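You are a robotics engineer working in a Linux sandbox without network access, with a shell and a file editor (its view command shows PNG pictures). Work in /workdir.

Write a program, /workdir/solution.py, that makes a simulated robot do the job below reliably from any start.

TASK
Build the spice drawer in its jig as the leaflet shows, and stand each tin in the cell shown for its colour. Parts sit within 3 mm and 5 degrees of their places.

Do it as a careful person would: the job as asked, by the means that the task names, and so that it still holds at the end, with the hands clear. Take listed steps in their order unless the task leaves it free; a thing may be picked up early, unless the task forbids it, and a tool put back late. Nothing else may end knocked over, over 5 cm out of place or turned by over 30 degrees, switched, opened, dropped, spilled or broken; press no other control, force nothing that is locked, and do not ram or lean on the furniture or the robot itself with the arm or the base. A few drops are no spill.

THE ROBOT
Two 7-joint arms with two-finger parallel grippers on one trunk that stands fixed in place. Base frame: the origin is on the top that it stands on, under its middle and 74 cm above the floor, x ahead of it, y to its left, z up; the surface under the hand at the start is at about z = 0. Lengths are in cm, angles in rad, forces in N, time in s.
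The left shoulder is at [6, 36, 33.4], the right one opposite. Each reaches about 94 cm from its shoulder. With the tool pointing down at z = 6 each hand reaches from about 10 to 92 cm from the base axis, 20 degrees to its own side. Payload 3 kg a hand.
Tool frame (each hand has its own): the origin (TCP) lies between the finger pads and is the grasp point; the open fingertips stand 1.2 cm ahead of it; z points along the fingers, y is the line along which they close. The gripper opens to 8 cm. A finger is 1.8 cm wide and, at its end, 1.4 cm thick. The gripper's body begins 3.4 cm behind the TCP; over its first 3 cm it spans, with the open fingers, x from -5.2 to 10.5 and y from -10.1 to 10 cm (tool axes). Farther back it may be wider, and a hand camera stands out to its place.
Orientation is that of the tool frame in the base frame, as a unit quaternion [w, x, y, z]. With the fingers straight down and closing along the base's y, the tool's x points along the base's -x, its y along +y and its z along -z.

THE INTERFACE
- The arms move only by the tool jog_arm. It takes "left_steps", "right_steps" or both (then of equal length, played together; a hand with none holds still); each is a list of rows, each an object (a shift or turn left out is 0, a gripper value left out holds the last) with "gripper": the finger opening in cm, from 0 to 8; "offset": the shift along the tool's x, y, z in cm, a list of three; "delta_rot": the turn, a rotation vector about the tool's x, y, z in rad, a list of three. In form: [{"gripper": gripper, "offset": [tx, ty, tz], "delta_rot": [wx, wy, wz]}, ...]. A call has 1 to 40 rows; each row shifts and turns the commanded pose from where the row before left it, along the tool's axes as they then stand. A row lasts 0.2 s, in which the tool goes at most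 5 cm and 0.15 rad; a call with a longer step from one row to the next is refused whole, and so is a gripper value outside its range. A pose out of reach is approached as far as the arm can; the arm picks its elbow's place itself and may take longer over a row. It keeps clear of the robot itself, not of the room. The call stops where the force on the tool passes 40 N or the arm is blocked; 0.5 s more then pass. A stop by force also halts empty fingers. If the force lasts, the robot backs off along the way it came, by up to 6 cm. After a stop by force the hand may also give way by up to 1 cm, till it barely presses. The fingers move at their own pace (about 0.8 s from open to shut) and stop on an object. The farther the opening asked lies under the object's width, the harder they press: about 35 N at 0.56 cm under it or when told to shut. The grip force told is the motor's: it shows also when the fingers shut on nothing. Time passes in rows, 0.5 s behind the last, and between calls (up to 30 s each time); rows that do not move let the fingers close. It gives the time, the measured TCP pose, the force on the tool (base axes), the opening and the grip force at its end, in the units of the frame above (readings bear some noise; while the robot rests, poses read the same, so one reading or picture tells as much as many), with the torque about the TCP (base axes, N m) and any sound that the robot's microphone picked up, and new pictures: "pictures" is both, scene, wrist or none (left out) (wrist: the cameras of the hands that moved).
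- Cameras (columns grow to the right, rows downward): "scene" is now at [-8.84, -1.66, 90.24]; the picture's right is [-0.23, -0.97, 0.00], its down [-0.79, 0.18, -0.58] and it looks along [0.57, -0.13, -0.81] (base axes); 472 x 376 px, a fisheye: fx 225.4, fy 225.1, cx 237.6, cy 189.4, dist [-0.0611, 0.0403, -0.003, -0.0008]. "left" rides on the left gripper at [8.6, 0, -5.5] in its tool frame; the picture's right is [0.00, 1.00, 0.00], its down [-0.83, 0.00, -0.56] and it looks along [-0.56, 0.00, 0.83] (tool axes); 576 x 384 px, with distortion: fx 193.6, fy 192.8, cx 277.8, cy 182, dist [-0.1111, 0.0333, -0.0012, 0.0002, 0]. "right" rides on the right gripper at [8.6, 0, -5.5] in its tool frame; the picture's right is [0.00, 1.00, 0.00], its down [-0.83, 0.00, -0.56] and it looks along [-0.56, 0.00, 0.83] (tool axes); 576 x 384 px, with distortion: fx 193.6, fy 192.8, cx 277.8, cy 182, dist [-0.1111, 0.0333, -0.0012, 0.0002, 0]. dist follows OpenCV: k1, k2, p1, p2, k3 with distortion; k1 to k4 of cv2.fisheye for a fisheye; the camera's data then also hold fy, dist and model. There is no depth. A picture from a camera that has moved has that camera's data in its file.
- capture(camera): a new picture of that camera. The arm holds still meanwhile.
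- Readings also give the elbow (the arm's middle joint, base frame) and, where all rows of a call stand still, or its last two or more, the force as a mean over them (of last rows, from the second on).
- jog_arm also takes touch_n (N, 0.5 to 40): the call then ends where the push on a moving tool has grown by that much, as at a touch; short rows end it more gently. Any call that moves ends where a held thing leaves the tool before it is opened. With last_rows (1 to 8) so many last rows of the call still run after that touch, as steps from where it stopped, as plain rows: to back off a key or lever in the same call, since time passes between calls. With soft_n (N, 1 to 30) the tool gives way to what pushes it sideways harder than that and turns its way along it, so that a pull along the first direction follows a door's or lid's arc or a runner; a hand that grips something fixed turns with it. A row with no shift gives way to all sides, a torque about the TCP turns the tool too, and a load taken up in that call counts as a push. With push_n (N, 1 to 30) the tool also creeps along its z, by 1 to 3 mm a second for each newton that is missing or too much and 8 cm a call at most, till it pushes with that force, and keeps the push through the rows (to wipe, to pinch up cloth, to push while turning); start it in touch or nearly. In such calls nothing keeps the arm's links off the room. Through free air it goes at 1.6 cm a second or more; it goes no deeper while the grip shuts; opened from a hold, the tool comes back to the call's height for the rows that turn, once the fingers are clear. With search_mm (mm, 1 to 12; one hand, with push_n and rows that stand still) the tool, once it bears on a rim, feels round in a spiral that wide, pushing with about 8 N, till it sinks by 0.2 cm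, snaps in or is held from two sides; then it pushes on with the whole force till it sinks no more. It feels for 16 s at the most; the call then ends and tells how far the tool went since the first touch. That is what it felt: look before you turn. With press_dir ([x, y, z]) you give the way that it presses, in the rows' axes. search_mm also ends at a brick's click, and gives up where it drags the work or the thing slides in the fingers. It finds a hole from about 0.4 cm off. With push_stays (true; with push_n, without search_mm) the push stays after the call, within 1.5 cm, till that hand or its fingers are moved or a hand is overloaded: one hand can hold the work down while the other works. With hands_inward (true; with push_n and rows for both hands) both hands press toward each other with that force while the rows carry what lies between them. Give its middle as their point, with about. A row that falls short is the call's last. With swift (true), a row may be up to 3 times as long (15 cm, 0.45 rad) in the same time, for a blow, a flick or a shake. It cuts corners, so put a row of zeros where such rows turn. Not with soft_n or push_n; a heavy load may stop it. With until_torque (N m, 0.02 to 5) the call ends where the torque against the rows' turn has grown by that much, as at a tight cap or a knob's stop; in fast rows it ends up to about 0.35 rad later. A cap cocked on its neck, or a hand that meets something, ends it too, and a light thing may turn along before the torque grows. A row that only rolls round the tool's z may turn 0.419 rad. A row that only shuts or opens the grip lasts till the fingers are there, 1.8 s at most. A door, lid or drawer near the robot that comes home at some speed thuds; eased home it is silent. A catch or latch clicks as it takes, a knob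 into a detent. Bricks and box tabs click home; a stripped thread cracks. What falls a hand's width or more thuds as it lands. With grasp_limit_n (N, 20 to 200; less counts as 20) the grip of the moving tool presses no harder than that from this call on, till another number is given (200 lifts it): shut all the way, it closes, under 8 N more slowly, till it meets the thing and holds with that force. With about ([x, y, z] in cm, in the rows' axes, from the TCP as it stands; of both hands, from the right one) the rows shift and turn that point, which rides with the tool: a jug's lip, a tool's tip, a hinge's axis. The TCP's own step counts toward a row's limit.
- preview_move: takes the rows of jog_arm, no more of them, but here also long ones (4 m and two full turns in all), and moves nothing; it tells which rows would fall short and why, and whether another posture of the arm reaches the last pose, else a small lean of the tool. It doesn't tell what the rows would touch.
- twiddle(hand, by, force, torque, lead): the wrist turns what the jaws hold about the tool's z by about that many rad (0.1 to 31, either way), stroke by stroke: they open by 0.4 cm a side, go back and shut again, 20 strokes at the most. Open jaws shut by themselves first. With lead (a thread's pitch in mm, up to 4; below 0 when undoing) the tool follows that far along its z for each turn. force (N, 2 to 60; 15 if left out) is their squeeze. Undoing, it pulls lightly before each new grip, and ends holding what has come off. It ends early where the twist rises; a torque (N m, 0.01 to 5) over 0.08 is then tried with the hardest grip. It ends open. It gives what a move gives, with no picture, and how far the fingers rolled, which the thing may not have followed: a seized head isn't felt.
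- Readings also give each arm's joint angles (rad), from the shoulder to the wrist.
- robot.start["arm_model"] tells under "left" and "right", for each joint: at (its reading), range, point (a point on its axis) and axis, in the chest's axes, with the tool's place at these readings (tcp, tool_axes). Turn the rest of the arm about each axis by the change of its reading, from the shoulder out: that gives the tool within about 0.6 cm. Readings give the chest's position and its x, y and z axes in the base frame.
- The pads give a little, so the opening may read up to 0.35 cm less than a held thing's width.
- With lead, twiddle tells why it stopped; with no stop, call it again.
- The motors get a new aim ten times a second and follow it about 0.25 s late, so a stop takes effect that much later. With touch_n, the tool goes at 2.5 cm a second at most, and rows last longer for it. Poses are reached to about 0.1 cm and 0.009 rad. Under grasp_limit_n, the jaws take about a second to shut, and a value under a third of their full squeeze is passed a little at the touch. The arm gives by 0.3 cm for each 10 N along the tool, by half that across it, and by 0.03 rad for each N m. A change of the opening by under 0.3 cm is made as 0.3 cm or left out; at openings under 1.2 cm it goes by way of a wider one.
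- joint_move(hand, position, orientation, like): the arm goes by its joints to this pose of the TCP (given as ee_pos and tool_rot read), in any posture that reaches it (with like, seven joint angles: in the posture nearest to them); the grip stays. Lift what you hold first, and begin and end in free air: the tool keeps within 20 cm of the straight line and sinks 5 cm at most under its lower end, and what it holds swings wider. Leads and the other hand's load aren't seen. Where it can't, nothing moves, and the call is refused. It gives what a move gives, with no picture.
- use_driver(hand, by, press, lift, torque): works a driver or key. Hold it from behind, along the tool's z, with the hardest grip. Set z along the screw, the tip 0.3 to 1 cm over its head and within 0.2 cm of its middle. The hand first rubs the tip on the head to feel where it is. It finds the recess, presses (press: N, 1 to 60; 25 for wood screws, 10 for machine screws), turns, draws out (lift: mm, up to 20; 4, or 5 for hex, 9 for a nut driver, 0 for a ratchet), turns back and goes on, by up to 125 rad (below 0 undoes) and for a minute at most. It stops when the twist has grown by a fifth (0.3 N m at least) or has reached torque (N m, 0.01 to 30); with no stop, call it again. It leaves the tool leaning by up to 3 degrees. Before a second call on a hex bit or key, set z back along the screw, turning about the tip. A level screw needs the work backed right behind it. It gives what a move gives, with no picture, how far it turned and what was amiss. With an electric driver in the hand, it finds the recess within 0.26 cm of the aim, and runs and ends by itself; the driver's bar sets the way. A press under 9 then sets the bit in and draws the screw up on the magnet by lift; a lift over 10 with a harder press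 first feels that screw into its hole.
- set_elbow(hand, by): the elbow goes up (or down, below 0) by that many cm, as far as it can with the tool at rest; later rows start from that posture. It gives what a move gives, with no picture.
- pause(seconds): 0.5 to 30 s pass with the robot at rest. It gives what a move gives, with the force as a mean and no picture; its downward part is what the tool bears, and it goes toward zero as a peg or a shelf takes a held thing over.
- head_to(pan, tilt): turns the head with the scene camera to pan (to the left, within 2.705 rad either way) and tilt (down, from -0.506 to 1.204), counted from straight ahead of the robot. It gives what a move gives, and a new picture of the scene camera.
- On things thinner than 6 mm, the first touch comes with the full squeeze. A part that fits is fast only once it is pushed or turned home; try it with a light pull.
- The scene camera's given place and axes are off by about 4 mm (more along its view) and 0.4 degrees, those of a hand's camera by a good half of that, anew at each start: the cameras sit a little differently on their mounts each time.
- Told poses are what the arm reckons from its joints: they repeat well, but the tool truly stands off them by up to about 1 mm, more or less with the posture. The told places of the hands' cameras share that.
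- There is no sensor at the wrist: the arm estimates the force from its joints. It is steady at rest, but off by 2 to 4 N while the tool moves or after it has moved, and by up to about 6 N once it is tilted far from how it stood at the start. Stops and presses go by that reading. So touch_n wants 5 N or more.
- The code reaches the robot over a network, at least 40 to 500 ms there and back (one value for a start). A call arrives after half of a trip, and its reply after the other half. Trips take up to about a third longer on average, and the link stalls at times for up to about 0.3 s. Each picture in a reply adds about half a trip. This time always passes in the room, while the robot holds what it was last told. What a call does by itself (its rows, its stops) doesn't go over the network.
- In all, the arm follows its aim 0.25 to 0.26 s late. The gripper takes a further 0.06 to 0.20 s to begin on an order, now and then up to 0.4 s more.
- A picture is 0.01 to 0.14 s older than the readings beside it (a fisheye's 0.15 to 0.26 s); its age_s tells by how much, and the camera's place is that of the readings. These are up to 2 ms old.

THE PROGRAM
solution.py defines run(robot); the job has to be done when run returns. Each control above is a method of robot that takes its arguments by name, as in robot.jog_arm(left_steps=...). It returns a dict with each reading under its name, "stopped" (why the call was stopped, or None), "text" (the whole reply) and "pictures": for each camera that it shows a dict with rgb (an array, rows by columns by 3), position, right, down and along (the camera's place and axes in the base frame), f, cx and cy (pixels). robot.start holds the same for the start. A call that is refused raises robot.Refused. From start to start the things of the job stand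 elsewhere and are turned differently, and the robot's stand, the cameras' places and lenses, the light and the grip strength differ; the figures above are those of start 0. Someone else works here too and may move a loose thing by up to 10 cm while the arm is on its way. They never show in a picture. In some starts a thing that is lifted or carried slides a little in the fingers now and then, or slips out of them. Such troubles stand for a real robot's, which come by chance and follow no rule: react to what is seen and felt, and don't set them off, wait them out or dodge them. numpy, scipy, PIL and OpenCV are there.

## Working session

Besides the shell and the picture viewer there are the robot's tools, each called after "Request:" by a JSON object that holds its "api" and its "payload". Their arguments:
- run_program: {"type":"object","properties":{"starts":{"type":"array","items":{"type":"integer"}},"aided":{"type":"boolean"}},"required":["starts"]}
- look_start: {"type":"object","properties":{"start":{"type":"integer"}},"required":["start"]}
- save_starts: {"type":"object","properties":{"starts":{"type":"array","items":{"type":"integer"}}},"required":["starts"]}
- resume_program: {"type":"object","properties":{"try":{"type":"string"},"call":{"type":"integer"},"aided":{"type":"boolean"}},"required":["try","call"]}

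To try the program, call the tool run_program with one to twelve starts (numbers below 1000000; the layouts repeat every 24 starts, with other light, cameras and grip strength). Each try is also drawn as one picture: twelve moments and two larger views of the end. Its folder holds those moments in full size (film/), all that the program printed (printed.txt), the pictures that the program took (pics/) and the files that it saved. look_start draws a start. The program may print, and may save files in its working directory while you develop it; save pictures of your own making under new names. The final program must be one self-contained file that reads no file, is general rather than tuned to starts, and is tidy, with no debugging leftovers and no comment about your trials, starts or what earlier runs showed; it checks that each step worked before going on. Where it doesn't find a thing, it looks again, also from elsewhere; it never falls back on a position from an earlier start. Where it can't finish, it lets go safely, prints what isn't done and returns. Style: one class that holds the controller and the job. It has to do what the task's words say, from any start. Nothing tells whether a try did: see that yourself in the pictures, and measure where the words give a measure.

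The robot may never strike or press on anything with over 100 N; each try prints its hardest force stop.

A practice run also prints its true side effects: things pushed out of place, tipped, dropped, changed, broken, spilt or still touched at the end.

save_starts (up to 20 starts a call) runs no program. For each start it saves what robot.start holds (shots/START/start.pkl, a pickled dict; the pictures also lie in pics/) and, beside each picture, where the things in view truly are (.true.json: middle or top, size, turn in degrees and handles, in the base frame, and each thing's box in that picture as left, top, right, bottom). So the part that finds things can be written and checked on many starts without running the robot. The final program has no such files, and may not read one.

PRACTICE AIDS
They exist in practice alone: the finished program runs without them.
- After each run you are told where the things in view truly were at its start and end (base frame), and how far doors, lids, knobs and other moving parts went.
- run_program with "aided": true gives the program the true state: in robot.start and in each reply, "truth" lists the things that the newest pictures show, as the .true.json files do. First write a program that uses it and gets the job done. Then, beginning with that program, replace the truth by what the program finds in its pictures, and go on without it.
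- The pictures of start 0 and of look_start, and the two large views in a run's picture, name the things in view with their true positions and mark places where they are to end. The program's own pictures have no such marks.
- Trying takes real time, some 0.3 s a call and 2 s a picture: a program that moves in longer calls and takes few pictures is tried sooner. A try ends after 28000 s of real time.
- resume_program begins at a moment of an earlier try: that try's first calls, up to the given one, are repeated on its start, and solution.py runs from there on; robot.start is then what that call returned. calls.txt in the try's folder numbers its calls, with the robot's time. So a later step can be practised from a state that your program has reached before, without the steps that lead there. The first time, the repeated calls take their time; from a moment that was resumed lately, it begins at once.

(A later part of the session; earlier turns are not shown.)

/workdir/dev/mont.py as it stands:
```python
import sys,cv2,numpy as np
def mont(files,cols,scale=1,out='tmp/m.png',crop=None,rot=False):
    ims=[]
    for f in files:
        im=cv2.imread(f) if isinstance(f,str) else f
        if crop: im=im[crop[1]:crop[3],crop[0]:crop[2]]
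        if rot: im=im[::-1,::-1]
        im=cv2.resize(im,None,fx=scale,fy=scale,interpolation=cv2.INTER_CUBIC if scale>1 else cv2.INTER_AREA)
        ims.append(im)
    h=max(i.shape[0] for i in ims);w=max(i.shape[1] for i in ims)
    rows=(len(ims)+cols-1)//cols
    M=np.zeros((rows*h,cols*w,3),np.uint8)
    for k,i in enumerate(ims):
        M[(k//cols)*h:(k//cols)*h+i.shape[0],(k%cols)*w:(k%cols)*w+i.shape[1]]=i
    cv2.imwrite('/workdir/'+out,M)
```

```bash
cd /workdir; cat src/f_arms.py; ls runs/061_start132 runs/061_start132/pics | head -120
```

```text
# ---------------------------------------------------------------- arms, and ways for them

CRUISE, WRIST = 17.0, (0, 0, -20.7)
HEAD_ERROR = (0.4, 0.4, 0.5, 0.005, 0.005, 0.005)
MOUNT_ERROR = (0.17, 0.17, 0.17, 0.003, 0.003, 0.003)
ARM_ERROR = (0.05, 0.05, 0.05, 0.0015, 0.0015, 0.0015)
ARM_JITTER = (0.01, 0.01, 0.01, 0.0004, 0.0004, 0.0004)


def make_hand(start, name):
    model, tool = start['arm_model'][name], pose(start[name + '_ee_pos'])
    tool[:3, :3] = Rotation.from_matrix(np.transpose(model['tool_axes'])).as_matrix()
    told = inverse(tool) @ told_pose(start['pictures'][name])
    return Record(name=name, side=1 if name == 'left' else -1, posture=start[name + '_joint angles'],
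                  shoulder=np.add(model['point'][0], start['chest position'])[:2],
                  told=told, mount=make_frame(told, play=make_play(MOUNT_ERROR)),
                  load=None, parked=False, rolled=False, stuck=False, trail=[])


def hand_room(opening):
    """The boxes that a hand and its wrist fill, in the tool's frame."""
    half = opening / 2
    body = [(-3.2, 3.2, -10.3, 10.3, -16, -3.4), (-5.4, 10.8, -2.2, 2.2, -11, -4), (-5.5, 5.5, -5.5, 5.5, -28, -11)]
    fingers = mirrored((-0.9, 0.9, half, half + 1.5, -1.2, 1.2), (-1.1, 1.1, half, half + 2.25, -2.2, -1.2),
                       (-1.1, 1.1, half, half + 2.8, -3.4, -2.2))
    return np.reshape(body + fingers, (-1, 3, 2))


def bounds(points):
    return np.c_[points.min(0), points.max(0)]


def surface(blocks, spacing=1.5):
    """Points all over the tops and sides of some boxes."""
    clouds = []
    for block in blocks:
        points = grid(*[np.linspace(low, high, int((high - low) / spacing) + 2) for low, high in block])
        clouds.append(points[(points == block[:, 1]).any(1) | (points[:, :2] == block[:2, 0]).any(1)])
    return np.concatenate(clouds)


def column(foot, top, radius):
    return np.concatenate([ring(radius, 0, span(3, 0.4)) + centre for centre in np.linspace(foot, top, 12)])


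def gap_to(cloud, room, T):
    """The gap between a cloud of points and the boxes of a room at that pose."""
    points = carry(inverse(T), cloud).T.copy()
    outside = (np.maximum(np.maximum(box[:, :1] - points, points - box[:, 1:]), 0) for box in room)
    return np.sqrt(min((part ** 2).sum(0).min(initial=1e4) for part in outside))


def clearance(cloud, room, T):
    """The same, or the gap to the table if that is less."""
    above = T[2, 3] + (room * T[2, :3, None]).min(2).sum(1).min()
    return min(above, gap_to(cloud, room, T)) if above > 0 else above


def polar(hand, T):
    """A tool pose about the hand's shoulder: radius, bearing, height, yaw off the bearing, pitch, roll."""
    x, y = T[:2, 3] - hand.shoulder
    bearing, middle = np.arctan2(y, x), -hand.side * np.pi / 4
    return np.array([np.hypot(x, y), bearing, T[2, 3], middle + wrap(yaw_of(T) - bearing - middle),
                     np.arctan2(-T[2, 0], -T[2, 2]), np.arcsin(T[2, 1].clip(-1, 1))])


def from_polar(hand, radius, bearing, z, yaw=0.0, pitch=0.0, roll=0.0):
    x, y = hand.shoulder + radius * np.array([np.cos(bearing), np.sin(bearing)])
    return downward((x, y, z), yaw + bearing, pitch, roll)


def strain(hand, T):
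    """How awkward a pose is, by the wrist's place and twist: 0 at ease, about 1 at the arm's limits."""
    wrist, twist = carry(T, WRIST), abs(polar(hand, T)[3] * hand.side + 0.5)
    own = np.linalg.norm(wrist - (*hand.shoulder, 33.4))
    other, mast = (np.linalg.norm(wrist[:2] - place) for place in (hand.shoulder * (1, -1), 0))
    return twist / 20 + max((35 - own) / 9, (own - 70) / 9, (33 - other) / 13, (17 - mast) / 7, (3 - wrist[0]) / 6,
                            (twist - 1.7) / 1.1, 0)


def sweep(hand, stops):
    """Closely spaced poses through some polar ones."""
    poses = []
    for a, b in zip(stops, stops[1:]):
        count = int(np.ceil(np.linalg.norm((b - a) / (4, 4 / max(a[0], b[0]), 4, 0.13, 0.13, 0.13))))
        poses += [from_polar(hand, *stop) for stop in np.linspace(a, b, count + 1)[1:]]
    return poses


def porch(hand, stop):
    """For a polar pose between the two arms' feet or near the other arm's: the one in front of the robot by which it
    is entered and left."""
    T = from_polar(hand, *stop)
    x, y, _ = T[:3, 3]
    if x < 20 and abs(y) < 30:
        return polar(hand, shifted(T, (28 - x, np.clip(y, -10, 10) - y, 0)))
    return polar(hand, shifted(T, (36 - x, 6 * hand.side, 0))) if x < 32 and y * hand.side < -16 else stop


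def ways(hand, start, goal, room, cloud, height=CRUISE):
    """Ways up, around the shoulder and down again on which the room stays clear of the cloud."""
    a, b = polar(hand, start), polar(hand, goal)
    for z, radius in product((height, height + 8, 40), (None, 48, 36, 60)):
        over_a, over_b = (np.r_[p[:2], max(p[2], z), p[3:]] for p in (a, b))
        out_a, out_b = (porch(hand, p) for p in (over_a, over_b)) if apart(start, goal)[0] > 6 else (over_a, over_b)
        inner = [np.r_[radius, p[1:4], 0, 0] for p in (out_a, out_b) if radius]
        across = sweep(hand, [over_a, out_a, *inner, out_b, over_b])
        down = sweep(hand, [over_b, b])[:-1] + [goal]
        margin = min([1.2] + [clearance(cloud, room, T) - 0.1 for T in across[:1] + across[-1:]])
        if margin > 0 and all(clearance(cloud, room, T) > gap
                              for part, gap in ((down, 0), (across, margin)) for T in part):
            yield sweep(hand, [a, over_a]) + across + down


def viewpoints(hand, point, side, cloud):
    """Free poses in which a hand's camera looks down on a point from about that side (outward, across, pitch), each
    with its cost; the best first."""
    (out, across, pitch), (radius, bearing) = side, polar(hand, pose(point))[:2]
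    radius, room, options = radius.clip(29, 62), hand_room(0), []
    for farther, aside, up, tip in product((-9, -4, 0, 6), span(24, 6), (0, 7), (0, -0.3, -0.6)):
        T = from_polar(hand, radius + out + farther, bearing + (across + aside) / radius, 21 + up,
                       -across / 40, pitch + tip)
        x, y, z = carry(inverse(T @ hand.told), point)
        askew = max(np.hypot(x / z / 0.75, (y / z + 0.25) / 0.4) - 1, 0)
        options.append((np.linalg.norm((farther, aside, up, 15 * tip)) / 15 + 2 * strain(hand, T) ** 2 + 3 * askew, T))
    options.sort(key=lambda option: option[0])
    return ((cost, T) for cost, T in options if clearance(cloud, room, T) > 1.5)


def rows_through(poses, step=4.5, turn=0.14):
    """The rows of jog_arm that lead from the first pose through the others, each making up for the last's rounding."""
    rows, reached = [], poses[0]
    for a, b in zip(poses, poses[1:]):
        change = inverse(a) @ b
        shift, spin = change[:3, 3], turn_of(change)
        count = int(max(np.linalg.norm(shift) / step, np.linalg.norm(spin) / turn)) + 1
        for part in np.linspace(0, 1, count + 1)[1:]:
            change = inverse(reached) @ a @ pose(part * shift, part * spin)
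            rows.append({'offset': change[:3, 3].round(2).tolist(), 'delta_rot': turn_of(change).round(3).tolist()})
            reached = reached @ pose(*rows[-1].values())
    return rows


def apart(A, B):
    """How far two poses differ: in place, and in turn."""
    return np.linalg.norm(A[:3, 3] - B[:3, 3]), np.linalg.norm(turn_of(inverse(A) @ B))
runs/061_start132:
calls.txt
film
film.png
log.pkl
pics
printed.txt
solution.py
trace.txt

runs/061_start132/pics:
000_left.json
000_left.png
000_right.json
000_right.png
000_scene.json
000_scene.png
006_scene.json
006_scene.png
010_right.json
010_right.png
014_right.json
014_right.png
017_right.json
017_right.png
021_right.json
021_right.png
028_left.json
028_left.png
036_right.json
036_right.png
039_right.json
039_right.png
043_right.json
043_right.png
051_left.json
051_left.png
054_left.json
054_left.png
058_left.json
058_left.png
061_left.json
061_left.png
065_left.json
065_left.png
070_left.json
070_left.png
075_left.json
075_left.png
080_left.json
080_left.png
082_left.json
082_left.png
085_left.json
085_left.png
087_left.json
087_left.png
090_left.json
090_left.png
092_left.json
092_left.png
105_left.json
105_left.png
116_left.json
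116_left.png
121_left.json
121_left.png
126_left.json
126_left.png
128_left.json
128_left.png
130_left.json
130_left.png
133_left.json
133_left.png
135_left.json
135_left.png
137_left.json
137_left.png
150_left.json
150_left.png
154_left.json
154_left.png
159_left.json
159_left.png
161_left.json
161_left.png
163_left.json
163_left.png
166_left.json
166_left.png
168_left.json
168_left.png
181_left.json
181_left.png
185_left.json
185_left.png
189_left.json
189_left.png
192_left.json
192_left.png
194_left.json
194_left.png
196_left.json
196_left.png
198_left.json
198_left.png
211_left.json
211_left.png
215_left.json
215_left.png
219_left.json
219_left.png
221_left.json
221_left.png
224_left.json
224_left.png
226_left.json
226_left.png
228_left.json
```

```bash
cd /workdir; ls runs/061_start132/pics | grep png | awk -F_ '$1>=360 && $1<=415' | tr '\n' ' '; cat dev/sh.py; sed -n 1,200p src/g_job.py
```

```text
361_left.png 365_left.png 368_left.png 370_left.png 372_left.png 374_left.png 376_left.png 389_left.png 395_left.png 402_left.png 408_right.png """python dev/sh.py RUN scale cols call call ... : montage of raw pictures by call number"""
import sys,pickle,cv2,numpy as np; sys.path.insert(0,'/workdir/dev')
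from mont import mont
st,log=pickle.load(open(f'/workdir/runs/{sys.argv[1]}/log.pkl','rb')); ims=[]
for k in sys.argv[4:]:
    for cam,p in log[int(k)-1][2]['pictures'].items():
        im=cv2.imdecode(p['rgb'],1)[...,::-1]
        im=np.ascontiguousarray(im if cam=='scene' else im[::-1,::-1])
        cv2.putText(im,k,(5,20),0,.6,(0,255,255),2); ims.append(im)
mont(ims,int(sys.argv[3]),float(sys.argv[2]))


# ---------------------------------------------------------------- the job

SEATED = (0.04, 0.04, 0.02, 0.004, 0.001, 0.002)
RACKED = (0.3, 0.1, 0.03, 0.02, 0, 0.003)
HELD = (0.12, 0.01, 0.1, 0.001, 0.002, 0.001)
HELD_BY_END = (0.3, 0.2, 0.3, 0.02, 0.03, 0.01)
NUDGES = [(0, 0), (0, 0), (0.08, 0), (-0.08, 0), (0, 0.08), (0, -0.08)]
ROOMY, TIGHT = Record(slack=1.8, gap=0.5), Record(slack=0.8, gap=0.1)
HANDOVER = downward((37.5, 5, 29), 1.9, np.pi / 2)
LOOKOUTS = [(0, 0), (-6, 5), (0, -20), (0, 20), (-18, 0), (14, 0), (-14, -30), (10, -38)]
SIDES = [(1.8, -11, -0.1), (1.8, 4, -0.1), (11, 11, -0.6), (11, -4, -0.6)]
MOST_STEPS = 20


class Job:
    """The controller and the job. A step that goes wrong raises RuntimeError, and leaves noted what is where."""

    def __init__(self, robot):
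        self.robot, self.now = robot, robot.start
        self.left, self.right = self.hands = [make_hand(robot.start, name) for name in ('left', 'right')]
        self.jig, self.page, self.discs, self.fixtures = None, None, None, []
        self.boards = make_boards()
        self.tins = [make_tin(f'tin for cell {k + 1}', cell) for k, cell in enumerate(CELLS)]

    # ------------------------------------------------------------ what is where

    def tool(self, hand):
        w, *axis = self.now[hand.name + '_tool_rot']
        return pose(self.now[hand.name + '_ee_pos'], Rotation.from_quat([*axis, w]).as_rotvec())

    def width(self, hand):
        return self.now[hand.name + '_width']

    def joints(self, hand):
        return self.now[hand.name + '_joint angles']

    def holder(self, thing):
        return next((hand for hand in self.hands if hand.load is thing), None)

    def pose_of(self, thing):
        hand = self.holder(thing)
        return self.tool(hand) @ relative(thing.frame) if hand else world(thing.frame)

    def put(self, thing, frame, hand=None):
        """Note where a thing is now: in the room, or in that hand."""
        if self.holder(thing):
            self.holder(thing).load = None
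        if hand:
            hand.load = thing
        thing.frame = frame

    def lose(self, thing, why):
        thing.lost, thing.done, thing.astray = self.pose_of(thing), False, True
        self.put(thing, None)
        raise RuntimeError(f'the {thing.name} {why}')

    def scenery(self, *spared):
        """The frames of all that is known to stand about."""
        spared += (self.left.load, self.right.load)
        frames = [thing.frame for thing in self.boards + self.tins if not any(thing is other for other in spared)]
        return [frame for frame in [self.jig, self.page, *self.fixtures, *frames] if frame]

    def built(self):
        return [self.jig] + [board.frame for board in self.boards if board.done]

    def loose_tins(self):
        return [tin for tin in self.tins if tin.frame and not (tin.done or self.holder(tin))]

    def obstacles(self, *spared, spacing=1.5):
        """Points on the robot's trunk and on the scenery; the leaflet gets a wider berth."""
        clouds = [surface(np.reshape(MAST, (-1, 3, 2))), column((0, 0, 0), (-4, 0, 40), 4)]
        clouds += [column((6, y, 0), (6, y, 33), 7) for y in (-36, 36)]
        for frame in self.scenery(*spared):
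            blocks = frame.shape.blocks + np.multiply((-0.6, 0.6), spacing * (frame is self.page))
            clouds.append(carry(world(frame), TIN_SURFACE if frame.shape is TIN else surface(blocks, spacing)))
        return np.concatenate(clouds)

    def room(self, hand):
        """The boxes that a hand and its load fill."""
        room = hand_room(self.width(hand))
        if hand.load:
            (start, end), ys, zs = bounds(surface(hand.load.shape.blocks, 99))
            cuts, held = np.linspace(start, end, int((end - start) / 6) + 2), relative(hand.load.frame)
            room = np.r_[room, [bounds(carry(held, grid(xs, ys, zs))) for xs in zip(cuts, cuts[1:])]]
        return room

    # ------------------------------------------------------------ moving

    def jog(self, hand, rows, **options):
        """Play the rows as far as the arm reaches. Tells whether nothing stopped it."""
        hand.parked = False
        for first in range(0, len(rows), 40):
            self.now = self.robot.jog_arm(**{hand.name + '_steps': rows[first:first + 40]}, **options)
            dropped = 'left the tool' in str(self.now['stopped'])
            for each in self.hands:
                if each.load and (self.width(each) < 0.3 or each is hand and dropped):
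                    self.lose(each.load, 'has slipped out of the fingers')
            if self.now['stopped'] or 'out of reach' in self.now['text']:
                break
        return not self.now['stopped']

    def move(self, hand, *poses, step=4.5, **options):
        return self.jog(hand, rows_through([self.tool(hand), *poses], step), **options)

    def slide(self, hand, by, step=2.0, **options):
        return self.move(hand, shifted(self.tool(hand), by), step=step, **options)

    def to_height(self, hand, z, step=2.0, **options):
        return self.slide(hand, (0, 0, z - self.tool(hand)[2, 3]), step, **options)

    def grip(self, hand, opening):
        self.jog(hand, [{'gripper': float(min(opening, 8))}])
        return self.width(hand)

    def release(self, hand, opening, lift=5):
        self.grip(hand, opening)
        self.move(hand, raised(self.tool(hand), lift), step=1.5)

    def let_go(self, hand):
        """Lower what a hand holds till it rests on something, and leave it there."""
        self.to_height(hand, 2, 0.3, touch_n=8)
        hand.load.lost = self.pose_of(hand.load)
        self.put(hand.load, None)
        self.release(hand, self.width(hand) + 1.5, 8)

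    def can_follow(self, hand, poses, slack):
        """Whether the arm reaches the last of these poses, misses no more than a few high ones by that slack, and
        keeps its wrist off the leaflet and the drawer."""
        poses = [self.tool(hand)] + poses[::-(len(poses) // 41 + 1)][::-1]
        for frame, blocks, berth in ((self.page, PAGE.blocks, 14), (self.jig, FULL_DRAWER.blocks, 12.5)):
            gaps = [gap_to(carry(T, [WRIST]), blocks, world(frame)) if frame else berth for T in poses]
            if min(gaps) < min(berth, gaps[0] - 0.5):
                return False
        try:
            text = self.robot.preview_move(**{hand.name + '_steps': rows_through(poses, 400, 7)})['text']
        except self.robot.Refused:
            return False
        miss = re.search(r'fall short: row ([\d, ]+).*?short by ([\d.]+) cm', text)
        if miss and float(miss[2]) < slack:
            rows = [int(row) for row in miss[1].split(',')]
            return len(rows) < 2.5 * slack and all(poses[row][2, 3] > 13 for row in rows) and rows[-1] < len(poses) - 2
        return 'fall short' not in text

    def other(self, hand):
        return self.right if hand is self.left else self.left

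    def leads(self, hand, room, cloud):
        """How a way may begin: at once; from an awkward pose by going back the way that the hand came; and where the
        hand cannot rise, by levelling it or by a step outward."""
        tool = self.tool(hand)
        yield []
        if strain(hand, tool) > 0.4 or abs(self.joints(hand)[4]) > 1.6:
            back = list(takewhile(lambda T: clearance(cloud, room, T) > 0.1, hand.trail[::-1]))
            yield from (back[:len(back) * k // 3] for k in (1, 2) if len(back) > 5)
        if tool[2, 3] < 14 and not self.can_follow(hand, [shifted(tool, (0, 0, z)) for z in (3, 6, 9)], 1):
            stop = polar(hand, tool)
            steps = [from_polar(hand, *stop + by) for by in ((0, 0, 1, 0, 0, -stop[5]), (3, 0, 4, 0, 0, 0))]
            yield from ([T] for T in steps if clearance(cloud, room, T) > 0.1)

    def way_to(self, hand, goal, height=CRUISE, tries=12, then=(), slack=1.2):
        """A clear way to the goal that the arm can follow, and from which it can go on to more poses. Or None."""
        room, cloud, other = self.room(hand), self.obstacles(), self.other(hand)
        if other.load:
            cloud = np.r_[cloud, carry(self.tool(other), surface(self.room(other)))]
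        for lead in self.leads(hand, room, cloud):
            for way in islice(ways(hand, lead[-1] if lead else self.tool(hand), goal, room, cloud, height), tries):
                if self.can_follow(hand, [*lead, *way, *then], slack):
                    hand.stuck = False
                    return lead + way
        hand.stuck = True
        return None

    def make_room_for(self, hand):
        other = self.other(hand)
        if self.jig and not other.parked and not other.load:
            self.park(other)

    def pursue(self, hand, way):
        """Go along a way; where the arm falls short of a pose, on with the next ones. Tells whether it got there."""
        hand.trail, rest = [], way
        while rest:
            if not self.move(hand, *rest):
                raise RuntimeError(f'the {hand.name} arm was stopped on its way')
            misses = np.array([apart(self.tool(hand), T) for T in rest]) / (0.3, 0.02)
            arrived = misses[-1].max() < 1 or len(rest) == 1
            rest = [] if arrived else rest[misses.sum(1).argmin() + 2:] or rest[-1:]
        hand.trail = way
        return misses[-1].max() < 1.8

    def follow(self, hand, way):
        if not way:
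            raise RuntimeError(f'the {hand.name} hand finds no way')
        if not self.pursue(hand, way):
            raise RuntimeError(f'the {hand.name} hand does not get to its goal')

    def travel(self, hand, goal, height=CRUISE):
        self.make_room_for(hand)
        self.follow(hand, self.way_to(hand, goal, height))
```

```bash
cd /workdir; sed -n 200,520p src/g_job.py
```

```text
        self.follow(hand, self.way_to(hand, goal, height))

    def unwind(self, hand, goal):
        """Raise a hand well over everything, if need be with its wrist straightened, and bring it to a goal by the
        arm's joints, in its first posture."""
        room, cloud = self.room(hand), self.obstacles()
        self.move(hand, *next(ways(hand, self.tool(hand), goal, room, cloud, goal[2, 3]), []))
        stop = polar(hand, self.tool(hand))
        if stop[2] < 25:
            rise = sweep(hand, [stop, np.r_[stop[:2], 30, 0, 1.0, 0]])
            self.move(hand, *takewhile(lambda T: clearance(cloud, room, T) > 0.5, rise))
        if self.tool(hand)[2, 3] < 25:
            raise RuntimeError(f'the {hand.name} hand cannot get away')
        turn = np.roll(Rotation.from_matrix(goal[:3, :3]).as_quat(), 1)
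        self.now = self.robot.joint_move(hand=hand.name, position=goal[:3, 3].tolist(), orientation=turn.tolist(),
                                         like=hand.posture)
        hand.trail = []
        if self.now['stopped']:
            raise RuntimeError(f'the {hand.name} arm was stopped on its way')

    def park(self, hand):
        """Move a hand out to its own side, with the upper arm untwisted."""
        if hand.parked:
            return
        goal, height = downward((30, 62 * hand.side, 35), 0.5 * hand.side), CRUISE if self.page else 33
        way = self.way_to(hand, goal, height) or self.way_to(hand, goal, height, slack=8)
        arrived = way and self.pursue(hand, way)
        if not arrived or abs(self.joints(hand)[0] - self.joints(hand)[2]) > 1.6:
            self.unwind(hand, shifted(goal, (0, 0, 7)))
        hand.parked = True

    def approach(self, hand, thing, grip, opening):
        """Bring the open hand over a grip that wasn't tried on the thing yet. Tells whether it got there."""
        if any(each is hand and np.all(np.less(apart(grip, T), (0.5, 0.1))) for each, T in thing.tried):
            return False
        thing.tried.append((hand, grip))
        self.make_room_for(hand)
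        way = self.way_to(hand, raised(grip, 5), tries=2, then=[grip])
        if way:
            self.grip(hand, opening)
            self.follow(hand, way)
        return bool(way)

    def clasp(self, hand, thing, grip, width, before=None):
        """Feel down into a grip and shut the fingers; gives the pose in which they shut. A thing that sits cocked in
        them is eased off its support. If they don't find the thing there, back off; it is lost."""
        opening, start = self.width(hand), self.tool(hand)
        before = raised(grip, 2.3) if before is None else before
        if self.move(hand, before, step=0.5, touch_n=10):
            self.move(hand, grip, step=0.5, touch_n=10)
        if apart(self.tool(hand), grip)[0] < 0.4:
            excess, shut = self.grip(hand, 0) - width, self.tool(hand)
            if 0.15 < excess < 1.2 and self.now[hand.name + '_wrist_force'][2] > 7:
                self.slide(hand, (0, 0, 1.2), 0.2)
            if abs(self.width(hand) - width) < 0.35 and apart(shut, grip)[0] < 0.7:
                return shut
        self.grip(hand, opening)
        self.move(hand, shifted(self.tool(hand), (before - grip)[:3, 3]), start, step=1)
        if self.holder(thing):
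            raise RuntimeError(f'the {hand.name} hand does not get hold of the {thing.name}')
        return self.lose(thing, 'is not between the fingers')

    def take(self, hand, thing, grip, width, held, before=None):
        """Clasp a thing that is to sit in the hand like that, and note how it does."""
        short = (inverse(self.clasp(hand, thing, grip, width, before)) @ grip)[:3, 3] * (1, 0, 1)
        self.put(thing, make_frame(shifted(held, short), shape=thing.shape), hand)

    def shove(self, thing, hands, stroke, cloud):
        """Move a thing aside by a stroke of shut fingers, if one of these hands has room for it. It is lost then."""
        for hand, first in islice(pokes(hands, stroke, cloud), 6):
            if self.approach(hand, thing, first, 0):
                self.move(hand, raised(first, 1.5), step=0.5, touch_n=10)
                if not self.move(hand, raised(first, -0.8 * stroke.on_top), step=0.12, touch_n=8) and stroke.on_top:
                    self.slide(hand, (0, 0, -0.2))
                end = shifted(self.tool(hand), stroke.by)
                any(self.move(hand, end, step=0.3, touch_n=14) for _ in range(3))
                self.slide(hand, (0, 0, 0.3) - 0.3 * stroke.by / np.linalg.norm(stroke.by))
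                self.slide(hand, (0, 0, 5), 1)
                self.lose(thing, 'has been moved aside')

    # ------------------------------------------------------------ looking

    def look(self, hand, error=ARM_JITTER):
        picture = self.robot.capture(camera=hand.name)['pictures'][hand.name]
        tool = make_frame(told_pose(picture) @ inverse(hand.told), play=make_play(error),
                          shape=gripper_shape(max(self.width(hand), 0.1)))
        return make_view(picture, make_frame(hand.mount.local, tool, hand.mount.play), tool)

    def look_from(self, hand, goal, height=CRUISE):
        self.travel(hand, goal, height)
        return self.look(hand, ARM_ERROR)

    def look_around(self, point):
        """Views down on a place from four sides, by the hand that gets there more easily."""
        def effort(hand):
            costs = [next(viewpoints(hand, point, side, cloud), [9])[0] for side in SIDES]
            return sum(costs) + 0.3 * hand.parked + abs(polar(hand, pose(point))[0] - 45) / 20

        cloud, views = self.obstacles(), []
        hand = min(self.hands, key=effort)
        self.make_room_for(hand)
        self.grip(hand, 0)
        for side in SIDES:
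            goals = islice(viewpoints(hand, point, side, cloud), 0, 30, 5)
            if way := next(filter(None, (self.way_to(hand, goal, 21, 2) for _, goal in goals)), None):
                self.follow(hand, way)
                views.append(self.look(hand, ARM_ERROR))
        return views

    def stage(self, views, bodies, tin_shape=TIN):
        """Have the views match these bodies; the rest of the scenery only hides them."""
        screens = [frame for frame in self.scenery() if not any(frame is body for body in bodies)]
        for view in views:
            view.bodies = [facing(view, body, tin_shape) if body.shape is TIN else body for body in bodies]
            view.screens = screens + ([view.tool] if view.tool else [])

    def at_jig(self, x, y, z, yaw=0.0, pitch=0.0):
        return downward((*carry(world(self.jig), (x, y, 0))[:2], z), yaw_of(world(self.jig)) + yaw, pitch)

    def miss_tins(self, views, point):
        """Note as lost the loose tins around a point that no longer show where they were."""
        for tin in self.loose_tins():
            if np.linalg.norm(world(tin.frame)[:2, 3] - point) < 16:
                self.stage(views, [tin.frame])
                if match_tin(views, tin, world(tin.frame) @ middle_of(tin))[0] < 0.25:
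                    tin.lost, tin.frame = world(tin.frame), None

    def match_around(self, thing, point):
        """The likeliest pose of a lost thing around a point on the table, and how sure it is."""
        views, front = self.look_around((*point, 0)), make_frame(pose(), self.jig, shape=FRONT)
        if len(views) < 2:
            return thing.lost, 0.0
        self.miss_tins(views, point)
        self.stage(views, [])
        for view in views:
            view.screens = [front, make_frame(pose(), shape=TRUNK)] + view.screens
        wooden = [front] + [board.frame for board in self.boards if board.frame]
        homes = [] if thing.shape is TIN else [thing.lane, world(self.jig) @ thing.seated]
        return best_match(views, thing, np.r_[point, 3], wooden, homes)

    def locate(self, thing):
        """Look for a lost thing where it was lost, and then farther off. A far or doubtful find gets a closer look."""
        matches = []
        for offset in LOOKOUTS:
            point = thing.lost[:2, 3] + offset
            T, merit = self.match_around(thing, point)
            middle = (T @ middle_of(thing))[:2, 3]
            if merit > LIKELY and np.linalg.norm(middle - point) > (9 if merit > SURE else 3):
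                closer, again = self.match_around(thing, middle)
                agrees = np.linalg.norm((closer @ middle_of(thing))[:2, 3] - middle) < 2
                if again > (min(SURE, merit) if agrees else 0):
                    T, merit = closer, again
            matches.append((T, merit))
            if merit > SURE:
                break
        else:
            thing.steps += MOST_STEPS // 3
        T, merit = max(matches, key=lambda match: match[1])
        if merit < FAIR:
            raise RuntimeError(f'the {thing.name} is not found')
        self.put(thing, make_frame(tidied(T) if thing.shape is TIN else T, shape=thing.shape))

    # ------------------------------------------------------------ the survey

    def overview(self, aside):
        """Views of the whole table: by the head, with both arms out of its way, and by the hands from high up."""
        self.park(self.right)
        self.park(self.left)
        picture = self.robot.capture(camera='scene')['pictures']['scene']
        views = [make_view(picture, make_frame(told_pose(picture), play=make_play(HEAD_ERROR)))]
        for hand, places in ((self.right, [(38, -48), (56, -42), (54, -12), (33, -15)]), (self.left, [(33, 10)])):
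            self.park(self.other(hand))
            self.grip(hand, 0)
            for x, y in places:
                views.append(self.look_from(hand, downward((x - abs(aside) / 3, y + aside, 33), 0, -0.44), 33))
        return views

    def find_jig(self, views):
        jig = make_frame(pose((30, 5, 0)), play=make_play((1, 1, 0, 0, 0, 0.05)), shape=DRAWER)
        views = [views[0], *views[-2:]]
        self.jig, self.page, self.fixtures = None, None, []
        for board in self.boards:
            board.frame = None
        self.stage(views, [jig])
        search(views, jig, offsets_of(span(14, 0.6), span(35, 0.6), yaw=span(0.18, 0.06)), 1.6)
        search(views[1:], jig, offsets_of(span(2, 0.25), span(2, 0.25), yaw=span(0.06, 0.02)))
        fit(views[1:], [jig.play])
        if found_share(jig) < 0.45:
            raise RuntimeError('the jig is not found')
        rebase(jig)
        self.jig, self.fixtures = jig, [make_frame(pose(), jig, shape=shape) for shape in (RACK, FITTINGS)]
        for board in self.boards:
            self.rack(board, board.racked[0, 3])

    def find_leaflet(self, views):
        foot = make_frame(world(self.jig) @ pose((25, 0, 0)), play=make_play((1, 1, 0, 0, 0, 0.05)))
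        self.page = make_frame(pose(turn=(0, PAGE_LEAN, 0)), foot, make_play((0, 0, 0.3, 0, 0.02, 0)), PAGE)
        self.stage(views, [self.page])
        search(views, self.page, offsets_of(span(6, 0.5), span(6, 0.5), yaw=span(0.15, 0.025)), 2, foot)
        fit(views, [foot.play, self.page.play], (8, 6, 4, 3, 2))
        if found_share(self.page) < 0.4:
            raise RuntimeError('the leaflet is not found')

    def read_leaflet(self, views):
        foot = self.page.parent
        close = self.look_from(self.left, downward(carry(world(foot), (-6, -11, 15)), yaw_of(world(foot)), 0.26))
        self.stage(views + [close], [self.page])
        fit(views + [close], [foot.play, self.page.play])
        self.discs = disc_colours(close, self.page)

    def calibrate(self, views):
        """Find how the cameras sit on their mounts from how the drawer looks from several sides."""
        close = []
        for hand, places in ((self.right, [(10, -14, 14, 0.3), (9, -6, 14, 1.57), (12, -8, 20, 0.9, -0.17)]),
                             (self.left, [(10, -14, 14), (9, -2, 14, 0.87), (14, 0, 22, 0, -0.17), (9, 6, 14, -1.57)])):
            self.grip(hand, 8)
            goals = [self.at_jig(*place) for place in places]
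            close += [self.look_from(hand, goal) for goal in goals if strain(hand, goal) < 0.9]
        wrists = views[1:] + close
        self.stage(views + close, [self.jig])
        for view in close:
            rebase(self.jig)
            supposed = self.jig.local
            search([view], self.jig, offsets_of(span(0.7, 0.1), span(0.7, 0.1), span(0.4, 0.1)), 1.0)
            view.tool.play.off[:3] = (supposed - self.jig.local)[:3, 3] @ view.tool.local[:3, :3]
            self.jig.local = supposed
        mounts = [self.left.mount, self.right.mount]
        fit(wrists, [frame.play for frame in [self.jig] + mounts + [view.tool for view in wrists]], (4, 3, 3, 2))
        if found_share(self.jig) < 0.5:
            raise RuntimeError('the drawer does not look as it should')
        fit(views[:1], [views[0].camera.play])
        rebase(self.jig, (0.15, 0.15, 0.07, 0.002, 0.002, 0.004))
        for hand in self.hands:
            hand.mount = make_frame(relative(hand.mount), play=make_play((0.08, 0.04, 0.04, 0.0015, 0.0015, 0.0015)))

    def find_tins(self, views):
        """Find the tins, and tell by their colours which is which."""
        self.stage(views, [])
        feet, scores = tin_map(views, np.arange(-6, 76, 0.4), np.arange(-68, 40, 0.4))
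        for frame, taken in ((self.jig, [(-4, 22, -19, 19, -1, 1), (-8, 23, 19, 46, -1, 1)]),
                             (self.page.parent, [(-1, 18, -22, 22, -1, 1)]),
                             (make_frame(pose()), [(-9, 8, -7, 7, -1, 1)] + mirrored((-9, 13, 27, 45, -1, 1)))):
            scores[within(carry(inverse(world(frame)), feet), np.reshape(taken, (-1, 3, 2)))] = 0
        guesses = peaks(feet, scores, len(self.tins) + 2)
        frames = [make_frame(pose(foot), play=make_play((0.5, 0.5, 0, 0, 0, 0)), shape=TIN) for foot, _ in guesses]
        self.stage(views[1:], frames)
        fit(views[1:], [frame.play for frame in frames])
        merits = [score + found_share(*[v.bodies[k] for v in views[1:]]) / 2 for k, (_, score) in enumerate(guesses)]
        frames = [frames[k] for k in np.argsort(merits)[::-1][:len(self.tins)] if merits[k] > 0.55]
        if len(frames) < len(self.tins):
            raise RuntimeError('not all tins are found')
        self.stage(views, frames)
        seen, shown = tints([[tin_colour(view, frame) for frame in frames] for view in views]), tints([self.discs])
        if np.isnan(seen).any():
            raise RuntimeError('not all tins show their colour')
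        for tin, choice in zip(self.tins, linear_sum_assignment(((shown[:, None] - seen) ** 2).sum(-1))[1]):
            tin.frame = frames[choice]
            for view in views[1:]:
                note_colours(view, tin)

    def survey(self, aside):
        views = self.overview(aside)
        self.find_jig(views)
        self.find_leaflet(views)
        self.calibrate(views)
        self.read_leaflet(views)
        self.find_tins(views)
```

```bash
cd /workdir; grep -n "capture" runs/061_start132/calls.txt | awk -F: '$1>=360 && $1<=415' | cut -c1-80; python dev/sh.py 061_start132 0.9 2 375 377 379 381
```

```text
364:364 618.2 s capture
373:373 628.3 s capture
376:376 630.4 s capture
379:379 632.8 s capture
382:382 635.1 s capture
386:386 653.7 s capture
400:400 676.0 s capture
414:414 696.2 s capture
```

```bash
cd /workdir; python dev/sh.py 061_start132 0.9 2 373 376 379 382
```

```text
(no output)
```

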